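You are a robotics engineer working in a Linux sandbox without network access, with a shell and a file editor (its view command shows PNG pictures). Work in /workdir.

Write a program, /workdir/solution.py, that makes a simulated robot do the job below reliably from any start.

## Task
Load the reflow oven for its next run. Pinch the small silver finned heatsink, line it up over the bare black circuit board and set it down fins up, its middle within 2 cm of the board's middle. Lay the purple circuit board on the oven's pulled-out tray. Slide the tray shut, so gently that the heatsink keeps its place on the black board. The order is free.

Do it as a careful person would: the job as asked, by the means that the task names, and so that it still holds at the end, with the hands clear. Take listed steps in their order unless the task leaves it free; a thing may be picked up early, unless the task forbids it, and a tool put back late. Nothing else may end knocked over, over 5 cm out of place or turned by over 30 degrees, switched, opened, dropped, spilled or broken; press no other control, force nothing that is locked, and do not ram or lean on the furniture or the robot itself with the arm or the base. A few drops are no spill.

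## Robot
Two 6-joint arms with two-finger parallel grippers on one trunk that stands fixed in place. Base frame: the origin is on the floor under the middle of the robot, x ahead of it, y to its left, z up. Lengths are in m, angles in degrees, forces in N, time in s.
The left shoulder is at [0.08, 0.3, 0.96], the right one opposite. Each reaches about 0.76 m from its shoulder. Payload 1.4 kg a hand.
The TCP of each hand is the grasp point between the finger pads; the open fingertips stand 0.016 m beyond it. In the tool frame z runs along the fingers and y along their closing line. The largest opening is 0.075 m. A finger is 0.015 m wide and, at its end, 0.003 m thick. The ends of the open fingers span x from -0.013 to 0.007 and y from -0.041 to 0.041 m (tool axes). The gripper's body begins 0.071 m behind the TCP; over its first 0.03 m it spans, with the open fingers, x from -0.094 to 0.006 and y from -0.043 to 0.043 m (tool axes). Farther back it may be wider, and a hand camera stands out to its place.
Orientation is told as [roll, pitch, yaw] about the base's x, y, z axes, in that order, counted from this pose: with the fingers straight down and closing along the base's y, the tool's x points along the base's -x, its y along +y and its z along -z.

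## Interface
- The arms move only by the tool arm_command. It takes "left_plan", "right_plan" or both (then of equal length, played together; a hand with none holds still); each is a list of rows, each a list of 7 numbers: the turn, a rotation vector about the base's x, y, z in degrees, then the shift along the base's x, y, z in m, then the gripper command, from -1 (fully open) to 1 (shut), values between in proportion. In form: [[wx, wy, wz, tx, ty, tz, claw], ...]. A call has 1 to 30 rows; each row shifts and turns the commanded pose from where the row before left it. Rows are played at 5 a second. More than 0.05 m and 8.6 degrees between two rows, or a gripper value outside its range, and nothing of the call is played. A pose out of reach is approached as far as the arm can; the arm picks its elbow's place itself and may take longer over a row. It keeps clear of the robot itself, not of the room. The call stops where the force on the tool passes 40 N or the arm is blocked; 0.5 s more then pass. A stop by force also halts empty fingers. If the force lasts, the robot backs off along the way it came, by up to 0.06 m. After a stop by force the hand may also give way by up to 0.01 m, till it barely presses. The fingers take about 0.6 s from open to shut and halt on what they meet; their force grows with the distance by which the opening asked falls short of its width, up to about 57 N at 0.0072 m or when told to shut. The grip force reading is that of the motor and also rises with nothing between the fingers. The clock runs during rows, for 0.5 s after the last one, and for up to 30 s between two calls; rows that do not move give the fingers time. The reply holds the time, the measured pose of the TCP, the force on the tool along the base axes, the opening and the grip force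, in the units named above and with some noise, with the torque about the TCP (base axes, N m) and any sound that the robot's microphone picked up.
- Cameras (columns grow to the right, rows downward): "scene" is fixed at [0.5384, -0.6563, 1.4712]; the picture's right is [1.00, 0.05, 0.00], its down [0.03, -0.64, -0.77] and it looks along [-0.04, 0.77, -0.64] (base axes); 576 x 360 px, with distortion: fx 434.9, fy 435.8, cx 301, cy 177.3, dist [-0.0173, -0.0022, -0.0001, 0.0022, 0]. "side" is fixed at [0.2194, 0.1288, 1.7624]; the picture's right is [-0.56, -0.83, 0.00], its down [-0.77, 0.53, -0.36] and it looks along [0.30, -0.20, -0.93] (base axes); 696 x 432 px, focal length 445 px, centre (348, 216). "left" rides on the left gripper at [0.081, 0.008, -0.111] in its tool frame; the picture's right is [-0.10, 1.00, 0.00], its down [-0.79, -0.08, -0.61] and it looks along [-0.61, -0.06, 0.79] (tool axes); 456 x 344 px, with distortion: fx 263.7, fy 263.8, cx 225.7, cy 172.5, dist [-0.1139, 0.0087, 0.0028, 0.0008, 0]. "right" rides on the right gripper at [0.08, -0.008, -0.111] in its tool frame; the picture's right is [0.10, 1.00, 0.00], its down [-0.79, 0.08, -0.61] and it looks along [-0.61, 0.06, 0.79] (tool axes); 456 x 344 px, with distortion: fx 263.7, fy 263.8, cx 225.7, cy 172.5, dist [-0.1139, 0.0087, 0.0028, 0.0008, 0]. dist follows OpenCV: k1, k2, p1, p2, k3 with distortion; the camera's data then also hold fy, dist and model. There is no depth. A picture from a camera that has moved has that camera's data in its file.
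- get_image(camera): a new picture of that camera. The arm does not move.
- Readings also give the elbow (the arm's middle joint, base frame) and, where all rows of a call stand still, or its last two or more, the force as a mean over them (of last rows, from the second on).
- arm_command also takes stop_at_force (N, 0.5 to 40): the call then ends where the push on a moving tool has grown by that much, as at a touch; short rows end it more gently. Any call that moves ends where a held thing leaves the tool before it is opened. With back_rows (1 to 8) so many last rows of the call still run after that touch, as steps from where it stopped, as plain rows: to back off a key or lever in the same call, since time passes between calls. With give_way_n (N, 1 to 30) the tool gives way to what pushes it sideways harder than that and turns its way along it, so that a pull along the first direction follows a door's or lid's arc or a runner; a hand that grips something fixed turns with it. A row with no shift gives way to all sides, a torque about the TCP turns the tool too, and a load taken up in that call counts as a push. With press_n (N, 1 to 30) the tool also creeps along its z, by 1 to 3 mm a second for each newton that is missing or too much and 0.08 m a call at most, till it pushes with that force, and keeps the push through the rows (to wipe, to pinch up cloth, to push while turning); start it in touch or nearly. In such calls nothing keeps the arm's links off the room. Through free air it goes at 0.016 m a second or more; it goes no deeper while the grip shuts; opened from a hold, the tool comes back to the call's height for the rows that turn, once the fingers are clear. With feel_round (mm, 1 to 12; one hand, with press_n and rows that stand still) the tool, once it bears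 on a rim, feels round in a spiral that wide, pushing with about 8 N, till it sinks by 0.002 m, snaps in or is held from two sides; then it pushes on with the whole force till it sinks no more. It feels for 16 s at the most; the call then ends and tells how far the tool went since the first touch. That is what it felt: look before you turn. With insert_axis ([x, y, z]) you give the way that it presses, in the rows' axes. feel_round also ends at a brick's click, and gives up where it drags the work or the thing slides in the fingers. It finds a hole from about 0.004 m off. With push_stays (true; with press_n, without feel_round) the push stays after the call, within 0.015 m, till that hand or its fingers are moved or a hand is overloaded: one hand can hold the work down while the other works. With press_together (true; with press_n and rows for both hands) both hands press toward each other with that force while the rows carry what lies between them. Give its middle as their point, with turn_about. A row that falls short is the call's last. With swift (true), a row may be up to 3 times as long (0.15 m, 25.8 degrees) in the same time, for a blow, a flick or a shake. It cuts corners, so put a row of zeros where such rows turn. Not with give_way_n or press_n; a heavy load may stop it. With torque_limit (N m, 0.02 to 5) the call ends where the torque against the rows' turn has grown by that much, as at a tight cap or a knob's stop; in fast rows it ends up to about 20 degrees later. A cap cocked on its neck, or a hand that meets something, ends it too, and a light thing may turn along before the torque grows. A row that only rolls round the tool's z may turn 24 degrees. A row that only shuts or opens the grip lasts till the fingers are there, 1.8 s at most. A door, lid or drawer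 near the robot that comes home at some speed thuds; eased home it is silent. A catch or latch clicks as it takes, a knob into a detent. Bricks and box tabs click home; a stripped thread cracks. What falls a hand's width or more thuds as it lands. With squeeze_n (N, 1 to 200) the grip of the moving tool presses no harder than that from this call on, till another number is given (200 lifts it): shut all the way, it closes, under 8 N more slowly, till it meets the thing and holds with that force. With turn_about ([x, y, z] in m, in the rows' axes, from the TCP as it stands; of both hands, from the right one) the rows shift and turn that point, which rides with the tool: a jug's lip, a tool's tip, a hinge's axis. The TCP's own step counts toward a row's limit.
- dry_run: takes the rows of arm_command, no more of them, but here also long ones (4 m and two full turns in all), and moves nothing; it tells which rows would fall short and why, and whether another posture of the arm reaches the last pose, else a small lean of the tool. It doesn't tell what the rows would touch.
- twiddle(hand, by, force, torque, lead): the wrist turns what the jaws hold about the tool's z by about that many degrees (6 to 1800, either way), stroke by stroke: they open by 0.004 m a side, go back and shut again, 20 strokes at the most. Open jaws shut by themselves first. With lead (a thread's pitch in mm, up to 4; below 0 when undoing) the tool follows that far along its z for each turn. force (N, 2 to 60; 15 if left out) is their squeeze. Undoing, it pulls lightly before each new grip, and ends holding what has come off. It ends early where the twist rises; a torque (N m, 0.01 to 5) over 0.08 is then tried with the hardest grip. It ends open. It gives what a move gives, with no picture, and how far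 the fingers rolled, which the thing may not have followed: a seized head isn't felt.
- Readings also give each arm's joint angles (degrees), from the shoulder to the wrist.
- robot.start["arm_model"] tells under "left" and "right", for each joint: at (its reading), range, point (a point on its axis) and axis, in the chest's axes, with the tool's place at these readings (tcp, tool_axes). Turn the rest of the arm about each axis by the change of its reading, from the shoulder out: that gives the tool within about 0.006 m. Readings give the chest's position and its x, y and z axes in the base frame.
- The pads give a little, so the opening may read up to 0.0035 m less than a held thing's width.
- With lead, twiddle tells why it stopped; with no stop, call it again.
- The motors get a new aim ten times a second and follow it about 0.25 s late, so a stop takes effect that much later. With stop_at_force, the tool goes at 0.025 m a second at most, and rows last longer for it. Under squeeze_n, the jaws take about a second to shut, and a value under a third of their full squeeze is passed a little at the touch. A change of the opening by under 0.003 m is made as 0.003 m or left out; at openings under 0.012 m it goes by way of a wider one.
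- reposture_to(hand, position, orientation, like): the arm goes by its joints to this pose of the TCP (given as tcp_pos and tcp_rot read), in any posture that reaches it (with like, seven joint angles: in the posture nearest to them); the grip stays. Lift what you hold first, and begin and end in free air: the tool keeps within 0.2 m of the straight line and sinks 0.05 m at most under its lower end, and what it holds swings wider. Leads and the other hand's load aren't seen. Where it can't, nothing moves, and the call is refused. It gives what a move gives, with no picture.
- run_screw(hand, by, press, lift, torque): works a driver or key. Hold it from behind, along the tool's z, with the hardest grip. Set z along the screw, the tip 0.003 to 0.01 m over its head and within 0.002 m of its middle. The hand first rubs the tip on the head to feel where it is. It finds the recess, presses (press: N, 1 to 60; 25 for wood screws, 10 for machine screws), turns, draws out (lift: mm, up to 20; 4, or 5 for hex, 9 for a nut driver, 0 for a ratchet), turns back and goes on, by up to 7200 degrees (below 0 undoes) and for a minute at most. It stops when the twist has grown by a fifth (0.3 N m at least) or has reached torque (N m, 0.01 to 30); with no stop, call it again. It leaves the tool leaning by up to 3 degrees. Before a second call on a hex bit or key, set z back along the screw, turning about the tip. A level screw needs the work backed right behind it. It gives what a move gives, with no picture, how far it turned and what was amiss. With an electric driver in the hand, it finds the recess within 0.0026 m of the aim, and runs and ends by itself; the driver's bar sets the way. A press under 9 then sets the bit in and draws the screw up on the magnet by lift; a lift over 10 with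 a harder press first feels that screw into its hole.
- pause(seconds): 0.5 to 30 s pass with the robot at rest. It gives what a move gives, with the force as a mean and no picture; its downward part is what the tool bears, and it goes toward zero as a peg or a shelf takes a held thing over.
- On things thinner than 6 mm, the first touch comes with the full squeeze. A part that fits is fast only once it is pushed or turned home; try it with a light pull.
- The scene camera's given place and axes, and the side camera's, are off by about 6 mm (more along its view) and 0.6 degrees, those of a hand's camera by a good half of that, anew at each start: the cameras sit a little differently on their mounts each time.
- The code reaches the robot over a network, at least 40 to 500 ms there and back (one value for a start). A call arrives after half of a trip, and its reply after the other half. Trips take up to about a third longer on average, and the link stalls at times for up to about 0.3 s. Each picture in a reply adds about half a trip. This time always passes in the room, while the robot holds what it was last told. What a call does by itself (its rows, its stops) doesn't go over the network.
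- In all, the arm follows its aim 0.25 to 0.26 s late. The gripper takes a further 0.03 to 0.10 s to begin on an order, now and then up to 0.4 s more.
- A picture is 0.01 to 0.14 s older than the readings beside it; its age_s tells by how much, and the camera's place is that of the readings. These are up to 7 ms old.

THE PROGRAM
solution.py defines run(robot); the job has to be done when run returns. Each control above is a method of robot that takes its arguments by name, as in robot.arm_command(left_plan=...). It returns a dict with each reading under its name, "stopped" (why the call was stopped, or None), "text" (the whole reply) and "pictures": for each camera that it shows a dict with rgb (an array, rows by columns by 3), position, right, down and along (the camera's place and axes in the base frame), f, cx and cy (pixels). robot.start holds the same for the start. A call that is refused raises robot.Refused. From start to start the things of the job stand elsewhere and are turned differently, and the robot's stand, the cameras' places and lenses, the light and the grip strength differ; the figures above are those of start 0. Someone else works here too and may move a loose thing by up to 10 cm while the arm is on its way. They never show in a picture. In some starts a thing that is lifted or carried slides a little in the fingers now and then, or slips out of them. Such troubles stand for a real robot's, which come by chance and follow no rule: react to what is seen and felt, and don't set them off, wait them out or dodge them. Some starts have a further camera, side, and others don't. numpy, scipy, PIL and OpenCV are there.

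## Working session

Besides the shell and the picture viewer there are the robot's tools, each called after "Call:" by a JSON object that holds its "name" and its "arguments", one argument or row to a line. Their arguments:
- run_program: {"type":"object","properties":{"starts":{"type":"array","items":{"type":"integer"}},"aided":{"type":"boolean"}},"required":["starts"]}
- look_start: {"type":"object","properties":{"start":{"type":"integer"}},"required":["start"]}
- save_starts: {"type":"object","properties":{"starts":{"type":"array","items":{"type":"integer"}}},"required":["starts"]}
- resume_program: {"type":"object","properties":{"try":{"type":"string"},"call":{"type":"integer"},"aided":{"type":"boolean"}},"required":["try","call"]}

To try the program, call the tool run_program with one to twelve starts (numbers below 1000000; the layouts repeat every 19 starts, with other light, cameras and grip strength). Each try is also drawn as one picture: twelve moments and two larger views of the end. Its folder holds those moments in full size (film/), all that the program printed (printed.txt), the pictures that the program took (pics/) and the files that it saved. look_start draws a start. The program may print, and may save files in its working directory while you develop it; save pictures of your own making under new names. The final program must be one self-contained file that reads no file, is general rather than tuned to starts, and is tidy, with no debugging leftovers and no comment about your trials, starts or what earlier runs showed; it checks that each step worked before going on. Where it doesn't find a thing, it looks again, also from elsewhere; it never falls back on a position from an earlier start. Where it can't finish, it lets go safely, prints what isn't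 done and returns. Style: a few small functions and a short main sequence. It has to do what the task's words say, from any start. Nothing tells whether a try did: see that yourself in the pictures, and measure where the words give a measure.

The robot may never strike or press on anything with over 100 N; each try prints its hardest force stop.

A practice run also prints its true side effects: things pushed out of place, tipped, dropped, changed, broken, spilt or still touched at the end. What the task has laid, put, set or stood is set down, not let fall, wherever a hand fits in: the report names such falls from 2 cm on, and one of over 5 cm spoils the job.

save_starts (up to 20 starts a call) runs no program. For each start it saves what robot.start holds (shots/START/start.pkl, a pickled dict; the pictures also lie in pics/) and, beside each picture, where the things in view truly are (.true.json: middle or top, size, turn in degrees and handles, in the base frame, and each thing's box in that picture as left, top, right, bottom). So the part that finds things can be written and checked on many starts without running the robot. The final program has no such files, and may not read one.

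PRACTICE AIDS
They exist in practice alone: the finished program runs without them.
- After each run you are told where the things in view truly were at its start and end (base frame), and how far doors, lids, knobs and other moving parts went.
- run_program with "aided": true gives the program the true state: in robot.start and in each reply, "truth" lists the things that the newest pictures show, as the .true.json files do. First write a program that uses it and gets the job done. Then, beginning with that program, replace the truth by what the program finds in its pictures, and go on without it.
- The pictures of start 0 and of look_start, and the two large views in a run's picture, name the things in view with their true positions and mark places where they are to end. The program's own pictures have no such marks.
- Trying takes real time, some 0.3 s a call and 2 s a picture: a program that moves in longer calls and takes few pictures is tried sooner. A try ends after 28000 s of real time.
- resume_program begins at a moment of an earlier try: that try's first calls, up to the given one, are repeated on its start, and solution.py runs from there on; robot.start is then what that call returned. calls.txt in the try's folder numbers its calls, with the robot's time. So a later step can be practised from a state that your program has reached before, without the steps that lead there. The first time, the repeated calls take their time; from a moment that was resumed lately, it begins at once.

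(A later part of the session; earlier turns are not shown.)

```bash
cd /workdir; ls -la . dev runs view | head -120; cat dev/p1_model.py
```

```text
.:
total 36
drwxr-xr-x  8 agent agent 4096 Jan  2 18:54 .
drwxr-xr-x 22 root  root  4096 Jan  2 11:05 ..
drwxr-xr-x  2 agent agent 4096 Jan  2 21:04 dev
drwxr-xr-x  2 agent agent 4096 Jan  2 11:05 pics
drwxr-xr-x  5 agent agent 4096 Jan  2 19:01 runs
drwxr-xr-x 22 agent agent 4096 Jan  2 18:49 shots
-rw-r--r--  1 agent agent 3529 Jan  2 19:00 solution.py
drwxr-xr-x  3 agent agent 4096 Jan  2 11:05 start0
drwxr-xr-x  2 agent agent 4096 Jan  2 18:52 view

dev:
total 116
drwxr-xr-x 2 agent agent  4096 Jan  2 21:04 .
drwxr-xr-x 8 agent agent  4096 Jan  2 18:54 ..
-rw-r--r-- 1 agent agent   842 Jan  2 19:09 chk.py
-rw-r--r-- 1 agent agent  5552 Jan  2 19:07 core0.py
-rw-r--r-- 1 agent agent   950 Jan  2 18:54 e1.py
-rw-r--r-- 1 agent agent  1311 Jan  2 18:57 e2.py
-rw-r--r-- 1 agent agent  1468 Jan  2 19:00 e3.py
-rw-r--r-- 1 agent agent  2639 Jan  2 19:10 feas.py
-rw-r--r-- 1 agent agent  1235 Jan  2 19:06 fitbox.py
-rw-r--r-- 1 agent agent  1513 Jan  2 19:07 herr.py
-rw-r--r-- 1 agent agent  3400 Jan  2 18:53 kin.py
-rw-r--r-- 1 agent agent  2599 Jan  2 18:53 lib.py
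-rw-r--r-- 1 agent agent  7692 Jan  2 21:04 p1_model.py
-rw-r--r-- 1 agent agent 12897 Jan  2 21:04 p2_vision.py
-rw-r--r-- 1 agent agent   802 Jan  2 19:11 patches.py
-rw-r--r-- 1 agent agent  2061 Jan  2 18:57 rig.py
-rw-r--r-- 1 agent agent 20589 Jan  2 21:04 sol.py
-rw-r--r-- 1 agent agent  1001 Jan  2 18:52 tri.py
-rw-r--r-- 1 agent agent  1367 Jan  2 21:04 tv.py

runs:
total 20
drwxr-xr-x 5 agent agent 4096 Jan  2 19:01 .
drwxr-xr-x 8 agent agent 4096 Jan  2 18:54 ..
drwxr-xr-x 4 agent agent 4096 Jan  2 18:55 002_start13
drwxr-xr-x 4 agent agent 4096 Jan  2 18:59 003_start12
drwxr-xr-x 4 agent agent 4096 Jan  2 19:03 004_start12

view:
total 16044
drwxr-xr-x 2 agent agent    4096 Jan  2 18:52 .
drwxr-xr-x 8 agent agent    4096 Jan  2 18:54 ..
-rw-r--r-- 1 agent agent 2113602 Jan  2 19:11 a.png
-rw-r--r-- 1 agent agent 2660321 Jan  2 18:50 scene_0.png
-rw-r--r-- 1 agent agent 2700748 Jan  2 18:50 scene_1.png
-rw-r--r-- 1 agent agent  516008 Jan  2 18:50 scene_2.png
-rw-r--r-- 1 agent agent 3866446 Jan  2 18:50 side_0.png
-rw-r--r-- 1 agent agent 3729946 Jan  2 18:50 side_1.png
-rw-r--r-- 1 agent agent  821339 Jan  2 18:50 side_2.png
"""Loads the reflow oven: heatsink onto the black board, purple board onto the tray, tray shut.

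Work is done in the cell frame: its origin is on the floor under the middle of the pulled-out tray,
x runs into the oven, y to the left and z up. A hand pose is [x, y, z, yaw, pitch, roll]: pitch
leans the fingers forward from straight down, roll tilts their closing line. A part lies at a place
[x, y, z of its foot, yaw].
"""
import itertools
from dataclasses import dataclass

import cv2
import numpy as np
from scipy.spatial.transform import Rotation

# ---------------------------------------------------------------- the cell and the robot

BENCH_Z, TRAY_Z, BOARD_THICKNESS, TRAVEL = 0.85, 0.886, 0.0016, 0.2

# Tints weigh a picture's red, green, blue and roughness; a thing outweighs its surroundings in its tint.
WHITE, DARK, BROWN, BLUE = (1, 0, 0, 0), (-1, 0, 0, 0), (1, 0, -1, 0), (-1, 0, 1, 0)
PURPLE, GREEN, GOLD, FINNED = (1, -1.4, 0.4, 0), (-0.7, 1.4, -0.7, 0), (0.6, 0.6, -0.4, 0), (0.6, 0, -0.45, 1.5)

# Boxes as (low corner, high corner, tint).
PANEL = ((-0.116, -0.167, 0.863), (-0.1025, 0.167, 0.969), WHITE)
TRAY = ((-0.103, -0.15, 0.882), (0.10, 0.15, TRAY_Z), BROWN)
HANDLE = ((-0.158, -0.07, 0.894), (-0.116, 0.07, 0.906), DARK)
LANDMARKS = [
    ((0.10, -0.1695, 0.858), (0.40, 0.1695, 1.06), WHITE),      # oven
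    ((0.099, -0.16, 0.982), (0.10, 0.16, 1.055), DARK),         # its fascia
    ((0.0405, -0.469, 0.855), (0.279, -0.291, 0.88), WHITE),    # microscope base
    ((-0.08, 0.301, 0.857), (0.12, 0.539, 0.871), WHITE),       # stencil printer base
    ((-0.2, -0.8, 0.82), (0.5, 0.8, BENCH_Z), BLUE),            # bench top
]
KEEP_OUT = [
    ((0.082, -0.135, 1.005), (0.10, -0.035, 1.04)),             # oven controls
    ((0.06, -0.455, 0.88), (0.09, -0.30, 0.895)),               # microscope controls
    ((0.11, -0.43, 0.95), (0.28, -0.33, 1.18)),                 # microscope head
    ((-0.095, 0.325, 0.87), (0.12, 0.515, 0.90)),               # stencil frame
    ((-0.04, 0.465, 0.90), (0.08, 0.515, 0.94)),                # squeegee
    ((-0.11, -0.70, 0.85), (0.15, -0.59, 0.875)),               # crimper base
    ((0.04, -0.68, 0.85), (0.15, -0.51, 0.91)),                 # crimper feed
    ((-0.04, -0.675, 0.88), (0.15, -0.625, 1.05)),              # crimper head
    ((-0.17, -0.67, 1.0), (-0.04, -0.63, 1.16)),                # crimper lever
]
TRUNK = ((-0.1, -0.42, 0.78), (0.175, 0.42, 0.87))              # in the base frame
UPPER_ARM, FOREARM, WRIST_LINK = 0.264, 0.252, 0.074
WRIST = np.array([-0.044, 0.0, -0.166])                         # in the tool frame
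FINGERS_DOWN = np.diag([-1.0, 1.0, -1.0])
MAX_OPENING = 0.075
RANDOM = np.random.default_rng(0)


def grid(*axes):
    return np.array(list(itertools.product(*axes)), float)


def turn_z(points, degrees):
    """Turns points about the vertical; the angles broadcast against the points."""
    points = np.asarray(points, float)
    c, s = np.cos(np.radians(degrees)), np.sin(np.radians(degrees))
    x, y, z = points[..., 0], points[..., 1], points[..., 2]
    return np.stack(np.broadcast_arrays(c * x - s * y, s * x + c * y, z), -1)


def wrap(degrees):
    return (degrees + 180) % 360 - 180


def tool_axes(poses):
    """Rotation matrices whose columns are the tool's x, y and z."""
    angles = poses[..., [3, 5, 4]].reshape(-1, 3) * [1, 1, -1]
    turns = Rotation.from_euler("ZXY", angles, degrees=True).as_matrix()
    return turns.reshape(poses.shape[:-1] + (3, 3)) @ FINGERS_DOWN


def optimise(score, low, high, first, rounds, seeds=()):
    """Evolutionary search within bounds; returns the best parameters and their score."""
    low, high = np.array(low, float), np.array(high, float)
    tries = np.vstack([RANDOM.uniform(low, high, (first, len(low))), *seeds])
    values, brood = score(tries), max(first // 4, 40)
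    for spread in np.geomspace(0.15, 0.015, rounds):
        keep = np.argsort(-values)[:max(brood // 8, 6)]
        steps = RANDOM.normal(0, spread, (brood, len(low))) * (RANDOM.random((brood, len(low))) < 0.6)
        young = np.clip(tries[RANDOM.choice(keep, brood)] + steps * (high - low), low, high)
        tries, values = np.vstack([tries[keep], young]), np.r_[values[keep], score(young)]
    return tries[values.argmax()], values.max()


def box_distance(points, boxes):
    """Signed distance from each point to the nearest box, up to 0.1 m."""
    coords = np.moveaxis(points, -1, 0).astype(np.float32, order="C")
    nearest = np.full(points.shape[:-1], 0.1, np.float32)
    least, most = coords.reshape(3, -1).min(1) - 0.1, coords.reshape(3, -1).max(1) + 0.1
    for low, high, *_ in boxes:
        if (low > most).any() or (high < least).any():
            continue
        x, y, z = (np.maximum(float(a) - c, c - float(b)) for c, a, b in zip(coords, low, high))
        inside = np.minimum(np.maximum(np.maximum(x, y), z), 0)
        outside = np.sqrt(np.maximum(x, 0) ** 2 + np.maximum(y, 0) ** 2 + np.maximum(z, 0) ** 2)
        nearest = np.minimum(nearest, inside + outside)
    return nearest


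def hand_balls(side, opening):
    """The hand as balls [x, y, z, radius] in the tool frame, less the very tips of the fingers."""
    balls = [(0.086, 0.008 * side, -0.119, 0.014)]
    balls += [(x, 0.008 * side, -0.12, 0.007) for x in np.arange(-0.01, 0.08, 0.012)]
    balls += [(-0.044, 0, z, 0.032) for z in (-0.115, -0.14, -0.165, -0.19)]
    balls += [(x, y, z, 0) for x, y, z in grid((-0.094, 0.006), np.linspace(-0.045, 0.045, 5), (-0.06, -0.09))]
    balls += [(x, y, -0.09, 0) for x, y in grid((-0.07, -0.044, -0.02), (-0.045, 0.045))]
    for z, front, thickness in ((0.003, -0.02, 0.008), (-0.012, -0.04, 0.015), (-0.027, -0.065, 0.021),
                                (-0.042, -0.088, 0.027), (-0.06, -0.088, 0.03)):
        for x, sign in grid(np.linspace(front, 0.007, int(-front / 0.02) + 1), (-1, 1)):
            balls.append((x, sign * (opening / 2 + thickness), z, 0))
    return np.array(balls)


def arm_posture(side, tcp, axes):
    """For base-frame tool poses: the reserve of reach (m; below 0 is out of reach) and the arm's balls."""
    def dot(a, b):
        return (a * b).sum(-1)

    up = np.array([0.0, 0.0, 1.0])
    column = np.array([0.06, 0.3 * side, 0.96])
    wrist = tcp + axes @ WRIST
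    ahead = (wrist - column) * [1, 1, 0]
    ahead /= np.linalg.norm(ahead, axis=-1, keepdims=True)
    across = np.cross(up, ahead)
    sideways = dot(axes[..., 2], across)
    link = axes[..., 2] - sideways[..., None] * across
    link /= np.linalg.norm(link, axis=-1, keepdims=True) + 1e-9
    motor = np.cross(link, across)
    knuckle, shoulder = wrist - WRIST_LINK * link, column + 0.02 * ahead
    out, rise = dot(knuckle - shoulder, ahead), (knuckle - shoulder)[..., 2]
    span = np.hypot(out, rise)
    bend = np.arccos(np.clip((span ** 2 - UPPER_ARM ** 2 - FOREARM ** 2) / (2 * UPPER_ARM * FOREARM), -1, 1))
    lean = np.arctan2(out, rise) - np.arctan2(FOREARM * np.sin(bend), UPPER_ARM + FOREARM * np.cos(bend))
    elbow = shoulder + UPPER_ARM * (np.sin(lean)[..., None] * ahead + np.cos(lean)[..., None] * up)
    nod = wrap(np.degrees(np.arctan2(dot(link, ahead), link[..., 2]) - lean - bend) - 13.7)
    swing = np.degrees(np.arcsin(np.clip(sideways, -1, 1)))
    roll = np.degrees(np.arccos(np.clip(-dot(motor, axes[..., 0]), -1, 1)))
    joint_room = np.min([88 - abs(nod), 80 - abs(swing), 118 - roll, 150 - np.degrees(bend)], 0)
    reserve = np.minimum(UPPER_ARM + FOREARM - span, 0.0015 * joint_room)
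    centres = [wrist + 0.06 * motor, wrist + 0.035 * motor, knuckle, 0.7 * knuckle + 0.3 * elbow]
    return reserve, np.stack(centres, -2), np.array([0.037, 0.04, 0.043, 0.04])
```

```bash
cd /workdir; cat dev/p2_vision.py; cat dev/tv.py
```

```text
# ---------------------------------------------------------------- pictures

def sample(image, pixels, outside=0.0):
    flat = pixels.reshape(-1, pixels.shape[-2], 2).astype(np.float32)
    values = cv2.remap(image, flat, None, cv2.INTER_LINEAR, borderValue=outside)
    return values.reshape(pixels.shape[:-1] + image.shape[2:])


def hidden(points, eye, boxes):
    """Which points are hidden from the eye by one of the boxes."""
    sight = eye - points + 1e-9
    blocked = np.zeros(points.shape[:-1], bool)
    for low, high, *_ in boxes:
        a, b = (np.add(low, 4e-4) - points) / sight, (np.add(high, -4e-4) - points) / sight
        enter, leave = np.minimum(a, b).max(-1), np.maximum(a, b).min(-1)
        blocked |= (enter < leave) & (leave > 0) & (enter < 1)
    return blocked


def outline(boxes, eye):
    """Visible points on the boxes' silhouettes, with the edge's direction, the inward direction and the tint."""
    rows = []
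    for low, high, tint in boxes:
        corners, facing = np.array([low, high]), np.array([eye < low, eye > high])
        for a, i, j in itertools.product(range(3), (0, 1), (0, 1)):
            b, c = (a + 1) % 3, (a + 2) % 3
            if facing[i, b] != facing[j, c]:
                order = np.argsort([a, b, c])
                for t in np.arange(low[a] + 0.006, high[a] - 0.003, 0.012):
                    point, inward = np.array([t, corners[i, b], corners[j, c]]), np.array([0, 1 - 2 * i, 1 - 2 * j])
                    rows.append([*point[order], *np.eye(3)[a], *inward[order], *tint])
    rows = np.array(rows)
    return np.split(rows[~hidden(rows[:, :3], eye, boxes)], [3, 6, 9], 1)


class View:
    """A picture with its camera's place and axes in the cell frame."""

    def __init__(self, picture, eye, axes):
        rgb = np.sqrt(picture["rgb"].astype(np.float32) / 255)
        grain = rgb[..., 0] - cv2.GaussianBlur(rgb[..., 0], (0, 0), 1.5)
        self.image = np.dstack([cv2.GaussianBlur(rgb, (0, 0), 0.7), cv2.GaussianBlur(abs(grain), (0, 0), 1.5)])
        self.free = np.ones(rgb.shape[:2], np.float32)
        self.focal = np.array([picture["f"], picture.get("fy", picture["f"])])
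        self.centre = np.array([picture["cx"], picture["cy"]])
        self.lens = picture.get("dist", np.zeros(5))
        self.eye, self.axes = eye, axes

    def project(self, points):
        local = (points - self.eye) @ self.axes
        x, y = np.moveaxis(local[..., :2] / np.maximum(local[..., 2:], 1e-3), -1, 0)
        k1, k2, p1, p2 = self.lens[:4]
        r2 = np.minimum(x * x + y * y, 2.5)
        gain = 1 + r2 * (k1 + r2 * k2)
        bent = [x * gain + 2 * p1 * x * y + p2 * (r2 + 2 * x * x), y * gain + p1 * (r2 + 2 * y * y) + 2 * p2 * x * y]
        return np.stack(bent, -1) * self.focal + self.centre

    def cover(self, points, radius):
        """Leaves the convex hull of the points, widened by the radius, out of all measurements."""
        depth = (points - self.eye) @ self.axes[:, 2]
        if depth.min() > 0.01:
            filled = points[:, None, None] + np.linspace(0, 1, 4)[:, None] * (points - points[:, None])[:, :, None]
            hull = cv2.convexHull(self.project(filled.reshape(-1, 3)).clip(-2000, 2000).astype(np.int32))
            cv2.fillConvexPoly(self.free, hull, 0)
            cv2.polylines(self.free, [hull], True, 0, int(2 * radius * self.focal[0] / depth.mean()) + 2)

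    def edge_frames(self, points, along, inward):
        """The pixels of edge points, with the edge's direction and its inward normal in the picture."""
        pixels = self.project(points)
        tangent = self.project(points + 0.001 * along) - pixels
        tangent /= np.linalg.norm(tangent, axis=1, keepdims=True) + 1e-9
        normal = tangent[:, ::-1] * [1, -1]
        side = np.sign(((self.project(points + 0.001 * inward) - pixels) * normal).sum(1, keepdims=True))
        return pixels, tangent, normal * side

    def best_turn(self, boxes, span):
        """The turn of the camera about itself, by up to span degrees, that lays most outline on edges."""
        points, along, inward, tints = outline(boxes, self.eye)
        pixels, _, normal = self.edge_frames(points, along, inward)
        axes, flow = self.axes, []
        for nudge in np.eye(3):
            self.axes = axes @ Rotation.from_rotvec(0.1 * nudge, degrees=True).as_matrix()
            flow.append((self.project(points) - pixels) / 0.1)
        self.axes = axes
        near = (abs(pixels - self.centre) < self.centre + 10).all(1)
        if near.sum() < 10:
            return Rotation.identity()
        turns = grid(np.arange(-span, span + 0.1, 0.4), np.arange(-span, span + 0.1, 0.4), np.linspace(-span, span, 7))
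        moved = pixels[near] + np.einsum("ta,anp->tnp", turns, np.array(flow)[:, near])
        inner, outer = moved + 2 * normal[near], moved - 2 * normal[near]
        soft = cv2.GaussianBlur(self.image, (0, 0), 1.5)
        contrast = ((sample(soft, inner) - sample(soft, outer)) * tints[near]).sum(-1).clip(-0.06, 0.12)
        usable = sample(self.free, inner) * sample(self.free, outer) > 0.99
        merit = (contrast * usable).sum(1) - 0.3 * (turns ** 2).sum(1) / span ** 2
        return Rotation.from_rotvec(axes @ turns[merit.argmax()], degrees=True)

    def find_edges(self, boxes, reach):
        """Outline points, the edge pixels found near them, their normals, and how many could have been seen."""
        points, along, inward, tints = outline(boxes, self.eye)
        pixels, tangent, normal = self.edge_frames(points, along, inward)
        steps = np.arange(-reach - 1, reach + 1.01, 0.5)
        lines = pixels[:, None] + steps[:, None] * normal[:, None]
        profile = np.mean([sample(self.image, lines + k * tangent[:, None]) for k in (-1.5, 0, 1.5)], 0)
        profile = (profile * tints[:, None]).sum(-1)
        rise = profile[:, 4:] - profile[:, :-4]
        before, peak, after, steps = rise[:, :-2], rise[:, 1:-1], rise[:, 2:], steps[3:-3]
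        strength = np.where((peak > before) & (peak >= after), np.minimum(peak, 0.12), 0)
        best = np.arange(len(points)), (strength * np.exp(-0.5 * (steps / reach) ** 2)).argmax(1)
        bulge = np.minimum(before - 2 * peak + after, -1e-6)[best]
        offset = steps[best[1]] + 0.25 * (before - after)[best] / bulge
        visible = sample(self.free, lines).min(1) > 0.99
        good = visible & (strength[best] > 0.025)
        return points[good], (pixels + offset[:, None] * normal)[good], normal[good], visible.sum()

    def register(self, boxes, pivot, guess, doubt, span):
        """Corrects the camera's pose by the boxes' edges, as a shift and a turn about the pivot.

        Returns the correction and its covariance, which stay the guess and its doubt if the edges do not fit.
        """
        eye, axes, prior = self.eye, self.axes, np.linalg.inv(doubt)

        def apply(error):
            turn = Rotation.from_rotvec(error[3:]).as_matrix()
            self.eye, self.axes = pivot + error[:3] + turn @ (eye - pivot), turn @ axes

        def misfit(error):
            apply(error)
            return ((self.project(points) - found) * normal).sum(1)

        apply(guess)
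        turn = self.best_turn(boxes, span) * Rotation.from_rotvec(guess[3:])
        error = np.r_[self.eye - pivot - turn.apply(eye - pivot), turn.as_rotvec()]
        for reach in (6, 4, 3, 2, 2):
            apply(error)
            points, found, normal, visible = self.find_edges(boxes, reach)
            for _ in range(3):
                residual = misfit(error)
                slope = np.stack([(misfit(error + 1e-4 * step) - residual) / 1e-4 for step in np.eye(6)], 1)
                weight = 0.25 / (1 + (4 * residual / reach) ** 2) ** 2
                certainty = slope.T @ (slope * weight[:, None]) + prior
                error = error - np.linalg.solve(certainty, slope.T @ (weight * residual) + prior @ (error - guess))
        fitting = (abs(misfit(error)) < 1).sum()
        if fitting < max(15, 0.3 * visible) or (error - guess) @ prior @ (error - guess) > 40:
            apply(guess)
            return guess, doubt
        return error, np.linalg.inv(certainty)


def mark(x, y, z, tint, gap=0.003, step=0.008):
    """A level rectangle that stands out in its tint, as pairs of points just inside and outside its border."""
    inner, outer = [], []
    for axis, (span, other) in enumerate(((x, y), (y, x))):
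        count = max(1, round((other[1] - other[0]) / step))
        inset = min(gap, (span[1] - span[0]) / 2)
        for t, (edge, sign) in itertools.product(np.arange(0.5, count) / count, zip(span, (1, -1))):
            along = other[0] + t * (other[1] - other[0])
            inner.append(np.roll([edge + sign * inset, along], axis))
            outer.append(np.roll([edge - sign * gap, along], axis))
    return z, tint, np.array(inner), np.array(outer)


def search(views, marks, zone, level, yaws, blockers=(), pitch=0.005):
    """The place in the zone where the marks match the views best, and how well (0 to 1)."""
    size = max(np.linalg.norm(outer, axis=1).max() for *_, outer in marks) + 0.015
    cell_size = pitch / 4
    corner = np.array([zone[0][0], zone[1][0]]) - size
    plane = np.stack(np.meshgrid(*[np.arange(low - size, high + size, cell_size) for low, high in zone]), -1)
    layers = []
    for view in views:
        for z in sorted({m[0] for m in marks}):
            points = np.dstack([plane, np.full(plane.shape[:2], level + z)])
            pixels = view.project(points)
            shade = hidden(points[::4, ::4], view.eye, blockers).astype(np.float32)
            unseen = (sample(view.free, pixels) < 0.99) | (cv2.resize(shade, plane.shape[1::-1]) > 0)
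            colours = np.where(unseen[..., None], np.nan, sample(view.image, pixels))
            weight = min(view.focal[0] / np.linalg.norm(points.mean((0, 1)) - view.eye) / 500, 2.0) ** 2
            for tint in sorted({m[1] for m in marks if m[0] == z}):
                pairs = [np.vstack([m[k] for m in marks if m[:2] == (z, tint)]) for k in (2, 3)]
                layers.append((colours @ np.float32(tint), weight, np.stack(pairs)))
    whole = sum(weight * pairs.shape[1] for _, weight, pairs in layers) / len(views)

    def match(spots, yaw, thin=1):
        evidence, seen = 0, 0
        at = ((spots - corner) / cell_size).astype(np.float32)[:, None]
        c, s = np.cos(np.radians(yaw))[..., None], np.sin(np.radians(yaw))[..., None]
        for layer, weight, pairs in layers:
            inner, outer = (sample(layer, at + np.float32(np.stack([c * x - s * y, s * x + c * y], -1) / cell_size), np.nan)
                            for x, y in pairs[:, ::thin].transpose(0, 2, 1))
            contrast = np.tanh((inner - outer) / 0.08)
            evidence = evidence + thin * weight * np.nansum(np.maximum(contrast, 0.6 * contrast), 1)
            seen = seen + thin * weight * np.isfinite(contrast).sum(1)
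        return evidence / np.maximum(seen, 0.75 * whole)

    spots = grid(*[np.arange(low, high + 1e-6, pitch) for low, high in zone])
    coarse = np.array([match(spots, np.array(yaw), 3) for yaw in yaws])
    results, play = [], np.array([1.5 * pitch, 1.5 * pitch, abs(yaws[1] - yaws[0])])
    for _ in range(4):
        k, i = np.unravel_index(coarse.argmax(), coarse.shape)
        seed = np.r_[spots[i], yaws[k]]
        results.append(optimise(lambda p: match(p[:, :2], p[:, 2]), seed - play, seed + play, 200, 5, [seed]))
        coarse[np.ix_(abs(wrap(yaws - yaws[k])) < 40, np.linalg.norm(spots - spots[i], axis=1) < 0.02)] = -1
    (x, y, yaw), quality = max(results, key=lambda result: result[1])
    return np.array([x, y, level, wrap(yaw)]), quality


# ---------------------------------------------------------------- the parts

def spot(x, y, z, tint, radius=0.003):
    return mark((x - radius, x + radius), (y - radius, y + radius), z, tint, 0.002)


CORNER_PADS = [spot(x, y, BOARD_THICKNESS, GOLD) for x, y in grid((-0.04, 0.04), (-0.025, 0.025))]
M_HEATSINK = [mark((-0.025, 0.025), (-0.02, 0.02), 0.022, FINNED, 0.0035, 0.004)]
M_BLACK = CORNER_PADS + [
    mark((-0.045, 0.045), (-0.03, 0.03), BOARD_THICKNESS, DARK, 0.002, 0.01),
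    mark((-0.0145, 0.0145), (0.012, 0.018), BOARD_THICKNESS, GOLD),
    mark((-0.0145, 0.0145), (-0.018, -0.012), BOARD_THICKNESS, GOLD, 0.002),
    mark((-0.032, 0.017), (-0.028, -0.02), BOARD_THICKNESS, GOLD, 0.002, 0.012)]
M_PURPLE = CORNER_PADS + [
    mark((-0.045, 0.045), (-0.03, 0.03), BOARD_THICKNESS, PURPLE, 0.0025),
    mark((-0.032, 0.017), (0.018, 0.028), 0.013, GREEN, 0.004, 0.005),
    mark((-0.031, 0.017), (-0.027, -0.017), BOARD_THICKNESS, GOLD, 0.002, 0.012),
    spot(0.022, 0.008, 0.013, WHITE), spot(0.033, 0.008, 0.013, WHITE)]
CELL_MARKS = [mark((low[0], high[0]), (low[1], high[1]), high[2], tint, 0.008, 0.025)
              for low, high, tint in (PANEL, TRAY, LANDMARKS[0], LANDMARKS[2])]
import lib, sys, time, pickle
from sol import *
np.set_printoptions(suppress=True,linewidth=200,precision=1)
def mk(p,t): return View(p,np.array(p['position'])-t,Rotation.from_matrix(np.array([p['right'],p['down'],p['along']]).T).as_matrix())
B=LANDMARKS+[PANEL,TRAY]
for s in range(20):
    d,th=lib.load(s); t=np.array(th['reflow oven tray']['top'])*[1,1,0]; out=f'{s:2d}'
    t0=time.time(); c,q=search([mk(d['pictures']['scene'],0*t)],CELL_MARKS,((.35,.8),(-.35,.35)),0,np.arange(-12,13,3.),pitch=.01)
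    out+=f' cell {(c[:2]-t[:2])*1e3} {c[3]:.1f} q{q:.2f} {time.time()-t0:.1f}s'
    V={}
    for cam in('scene','side'):
        v=mk(d['pictures'][cam],t); v.register(B,v.eye,np.zeros(6),np.diag([.008]*3+[.01]*3)**2,1.6); V[cam]=v
    for n,M,zone,lev,yaws in(('heatsink',M_HEATSINK,((-.2,.1),(-.5,-.1)),.85,180),('bare bus board',M_BLACK,((-.08,.08),(-.14,.14)),.886,360),('lighting board',M_PURPLE,((-.2,.1),(.05,.45)),.85,360)):
        out+=' |'
        for vs in([V['scene']],list(V.values())):
            t0=time.time(); c,q=search(vs,M,zone,lev,np.arange(0,yaws,12.),[PANEL,TRAY,HANDLE,LANDMARKS[0],LANDMARKS[2],LANDMARKS[3]])
            e=np.linalg.norm(c[:2]+t[:2]-th[n]['centre'][:2])*1e3; ey=(c[3]-th[n]['yaw']+yaws/2)%yaws-yaws/2
            out+=f' {e:3.0f}mm {ey:4.0f} q{q:.2f}'
        out+=f' {time.time()-t0:.1f}s'
    print(out,flush=True)
```

```bash
cd /workdir; cat dev/lib.py; cat dev/rig.py; cat dev/feas.py
```

```text
import pickle, json, glob, numpy as np, cv2
from PIL import Image, ImageDraw
def load(s):
    d=pickle.load(open(f'/workdir/shots/{s}/start.pkl','rb'))
    th={}
    for f in glob.glob(f'/workdir/shots/{s}/pics/*.true.json'):
        for t in json.load(open(f))['things']: th[t['name']]=t
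    return d,th
def proj(p,P):
    P=np.asarray(P,float); R=np.array([p['right'],p['down'],p['along']]); q=(P-np.array(p['position']))@R.T
    x=q[...,0]/q[...,2]; y=q[...,1]/q[...,2]
    k1,k2,p1,p2,k3=p.get('dist',[0]*5); r2=x*x+y*y; g=1+r2*(k1+r2*(k2+r2*k3))
    xd=x*g+2*p1*x*y+p2*(r2+2*x*x); yd=y*g+p1*(r2+2*y*y)+2*p2*x*y
    return np.stack([p['cx']+p['f']*xd,p['cy']+p.get('fy',p['f'])*yd],-1)
def ray(p,uv):
    K=np.array([[p['f'],0,p['cx']],[0,p.get('fy',p['f']),p['cy']],[0,0,1]])
    n=cv2.undistortPoints(np.array(uv,float).reshape(-1,1,2),K,np.array(p.get('dist',[0.]*5),float)).reshape(-1,2)
    R=np.array([p['right'],p['down'],p['along']]); d=np.c_[n,np.ones(len(n))]@R
    return d/np.linalg.norm(d,axis=1,keepdims=True)
def onz(p,uv,z):
    d=ray(p,uv); o=np.array(p['position']); return o+d*((z-o[2])/d[:,2:3])
def rect(p,c,z,half=(0.06,0.06),res=0.0005,yaw=0):
    a=np.arange(-half[0],half[0],res); b=np.arange(-half[1],half[1],res)
    A,B=np.meshgrid(a,-b); cs,sn=np.cos(np.radians(yaw)),np.sin(np.radians(yaw))
    P=np.stack([c[0]+A*cs-B*sn,c[1]+A*sn+B*cs,np.full_like(A,z)],-1)
    uv=proj(p,P).astype(np.float32)
    return cv2.remap(p['rgb'],uv[...,0],uv[...,1],cv2.INTER_CUBIC)
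def tile(ims,cols):
    h=max(i.shape[0] for i in ims); w=max(i.shape[1] for i in ims); rows=(len(ims)+cols-1)//cols
    M=np.zeros((rows*h,cols*w,3),np.uint8)
    for k,i in enumerate(ims):
        if i.ndim==2: i=np.dstack([i]*3)
        M[(k//cols)*h:(k//cols)*h+i.shape[0],(k%cols)*w:(k%cols)*w+i.shape[1]]=i
    return M
def save(n,im): Image.fromarray(im).save('/workdir/view/'+n+'.png')
def label(im,t):
    im=np.ascontiguousarray(im); cv2.putText(im,str(t),(3,14),0,0.5,(255,0,0),1,cv2.LINE_AA); return im
def box_edges(lo,hi):
    c=np.array([[x,y,z] for x in (lo[0],hi[0]) for y in (lo[1],hi[1]) for z in (lo[2],hi[2])])
    return [(c[i],c[j]) for i in range(8) for j in range(i) if bin(i^j).count('1')==1]
def draw_edges(im,p,edges,sc=1,col=(255,0,0),off=(0,0)):
    for a,b in edges:
        uv=(proj(p,np.linspace(a,b,8))+0.5-np.array(off))*sc-0.5
        cv2.polylines(im,[np.round(uv*16).astype(np.int32)],False,col,1,cv2.LINE_AA,4)
from scipy.spatial.transform import Rotation as Rot
R0=np.diag([-1.,1,-1])
def toolR(rpy): return Rot.from_euler('xyz',rpy,degrees=True).as_matrix()@R0
import pickle, time
import numpy as np
from scipy.spatial.transform import Rotation as Rot
R0=np.diag([-1.,1,-1])
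def toolR(rpy): return Rot.from_euler('xyz',rpy,degrees=True).as_matrix()@R0
def aim(yaw,pitch,roll=0): return Rot.from_euler('ZYX',[yaw,-pitch,roll],degrees=True).as_matrix()@R0
LOG=[]
def keep(tag,r):
    LOG.append((tag,dict(r))); return r
def dump(): pickle.dump(LOG,open('log.pkl','wb'))
class Arm:
    def __init__(s,robot,h):
        s.robot=robot; s.h=h; s.r=robot.start; s.claw=-1; s.sync()
    def sync(s): s.p=np.array(s.r[s.h+'_tcp_pos']); s.R=toolR(s.r[s.h+'_tcp_rot'])
    def show(s,tag):
        r=s.r;h=s.h; e=np.array(r[h+'_tcp_pos'])-s.p; er=Rot.from_matrix(toolR(r[h+'_tcp_rot'])@s.R.T).as_rotvec(degrees=True)
        print(tag,h,'t',r['t'],'pos',r[h+'_tcp_pos'],'err',(e*1000).round(1),er.round(1),'F',r[h+'_contact_force'],'op',r[h+'_opening'],r[h+'_grasp_force'],(r['stopped'] or '')[:90])
    def go(s,p,R=None,claw=None,step=0.03,ang=7,hold=1,tag='',**kw):
        R=s.R if R is None else R; p=np.array(p,float)
        if claw is not None: s.claw=claw
        w=Rot.from_matrix(R@s.R.T).as_rotvec(degrees=True); d=p-s.p
        n=max(1,int(np.ceil(max(np.linalg.norm(d)/step,np.linalg.norm(w)/ang))))
        rows=[[*map(float,w/n),*map(float,d/n),s.claw]]*n+[[0]*6+[s.claw]]*hold
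        for i in range(0,len(rows),30):
            s.r=keep(tag,s.robot.arm_command(**{s.h+'_plan':rows[i:i+30]},**kw))
            if s.r['stopped']: break
        s.p,s.R=p,R; s.show(tag)
        far=[k for k in s.r if 'out of reach' in k]
        if far: print('   FAR',s.r[far[0]])
        if s.r['stopped'] or far: s.sync()
        return s.r
    def pic(s,cam=None,tag=''): return keep(tag,s.robot.get_image(camera=cam or s.h))

def things(r):
    t=r['truth']; t=t['things'] if isinstance(t,dict) else t
    return {x['name']:x for x in t}
def view_pose(target,yaw,pitch,dist,up=14):
    R=aim(yaw,pitch); a=np.radians(37.7-up); d=R@np.array([-np.sin(a),0,np.cos(a)])
    return np.array(target)-d*dist-R@np.array([.08,0,-.111]),R
from lib import *
from p1_model import *
import time
def margins(side,t,poses,op,extra=[]):
    A=tool_axes(poses); H=hand_balls(side,op)
    res,cen,rad=arm_posture(side,poses[:,:3]+t,A)
    P=np.concatenate([poses[:,None,:3]+H[:,:3]@A.transpose(0,2,1),cen-t],1)
    B=[LANDMARKS[0]]+LANDMARKS[2:]+KEEP_OUT+[PANEL,TRAY,HANDLE,(np.array(TRUNK[0])-t,np.array(TRUNK[1])-t)]+extra
    return (box_distance(P,B)-np.r_[H[:,3],rad]).min(1),res
def tcp(pin,yaw,pitch,tipz):
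    p=np.zeros(np.broadcast(yaw,pitch).shape+(5,)); p[...,3]=yaw;p[...,4]=pitch; A=tool_axes(p)
    p[...,:2]=pin[...,:2]-(A@[-.003,0,.008])[...,:2]; p[...,2]=tipz-np.minimum((A@[.007,0,.016])[...,2],(A@[-.013,0,.016])[...,2]); return p
if __name__=='__main__':
  for s in range(19):
    d,th=load(s); t=np.array(th['reflow oven tray']['top'])*[1,1,0]
    hs,bb,pb=[np.r_[np.array(th[n]['centre'])-t,th[n]['yaw']] for n in('heatsink','bare bus board','lighting board')]
    best=[]
    for pitch in range(0,56,5):
        for back in(0,.008,.013):
            G=grid((0,90,180,270) if back<.01 else (0,180),(-10,0,10)); yaw=wrap(hs[3]+G.sum(1))
            p=tcp(hs[:3]+turn_z([-back,0,0],yaw),yaw,pitch,.857); c,r=margins(-1,t,p,.07); c=np.where(r>.008,c,-1); i=c.argmax()
            Q=grid(np.arange(-120,121,5),(0,4,8),(-.005,0,.005),(-.005,0,.005))
            q=tcp(bb[:3]+np.c_[Q[:,2:],0*Q[:,0]]+turn_z([-back,0,0],Q[:,0]),Q[:,0],pitch+Q[:,1],.895+.0004*Q[:,1]); 
            if pitch==0: pass
            c2,r2=margins(-1,t,q,.06); tip=q[:,2]
            c2=np.where(r2>.008,c2,-1); j=c2.argmax()
            best.append((min(c[i],c2[j]),pitch,back,c[i],yaw[i],c2[j],Q[j]))
    b=max(best,key=lambda b:b[0]); bp=max(best,key=lambda b:b[5])
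    out=f'{s:2d} HS min {b[0]*1e3:3.0f} pit {b[1]} back {b[2]:.3f} pick {b[3]*1e3:3.0f} yaw {b[4]:4.0f} place {b[5]*1e3:3.0f} {b[6][:2]} (any {bp[5]*1e3:3.0f} pit {bp[1]})'
    for heads in((0,180),(90,270)):
      best=[]
      for pitch in range(0,56,5):
        G=grid(heads,(-15,0,15)); yaw=wrap(pb[3]+G.sum(1)); pin=pb[:3]+turn_z([-.008,.022,0],pb[3])
        p=tcp(np.tile(pin,(len(G),1)),yaw,pitch,.854); c,r=margins(1,t,p,.032 if heads[0]==0 else .07); c=np.where(r>.008,c,-1); i=c.argmax()
        Q=grid(np.arange(-120,121,10),(0,5),np.arange(-.04,.05,.02),(.07,.09,.11))
        q=tcp(Q[:,2:],Q[:,0],pitch+Q[:,1],.89); c2,r2=margins(1,t,q,.03); c2=np.where(r2>.008,c2,-1); j=c2.argmax()
        best.append((min(c[i],c2[j]),pitch,c[i],yaw[i],c2[j]))
      b=max(best,key=lambda b:b[0]); bp=max(best,key=lambda b:b[2]); out+=f' | PB pit {b[1]} pick {b[2]*1e3:3.0f} y {b[3]:4.0f} pl {b[4]*1e3:3.0f}'
    print(out)
```

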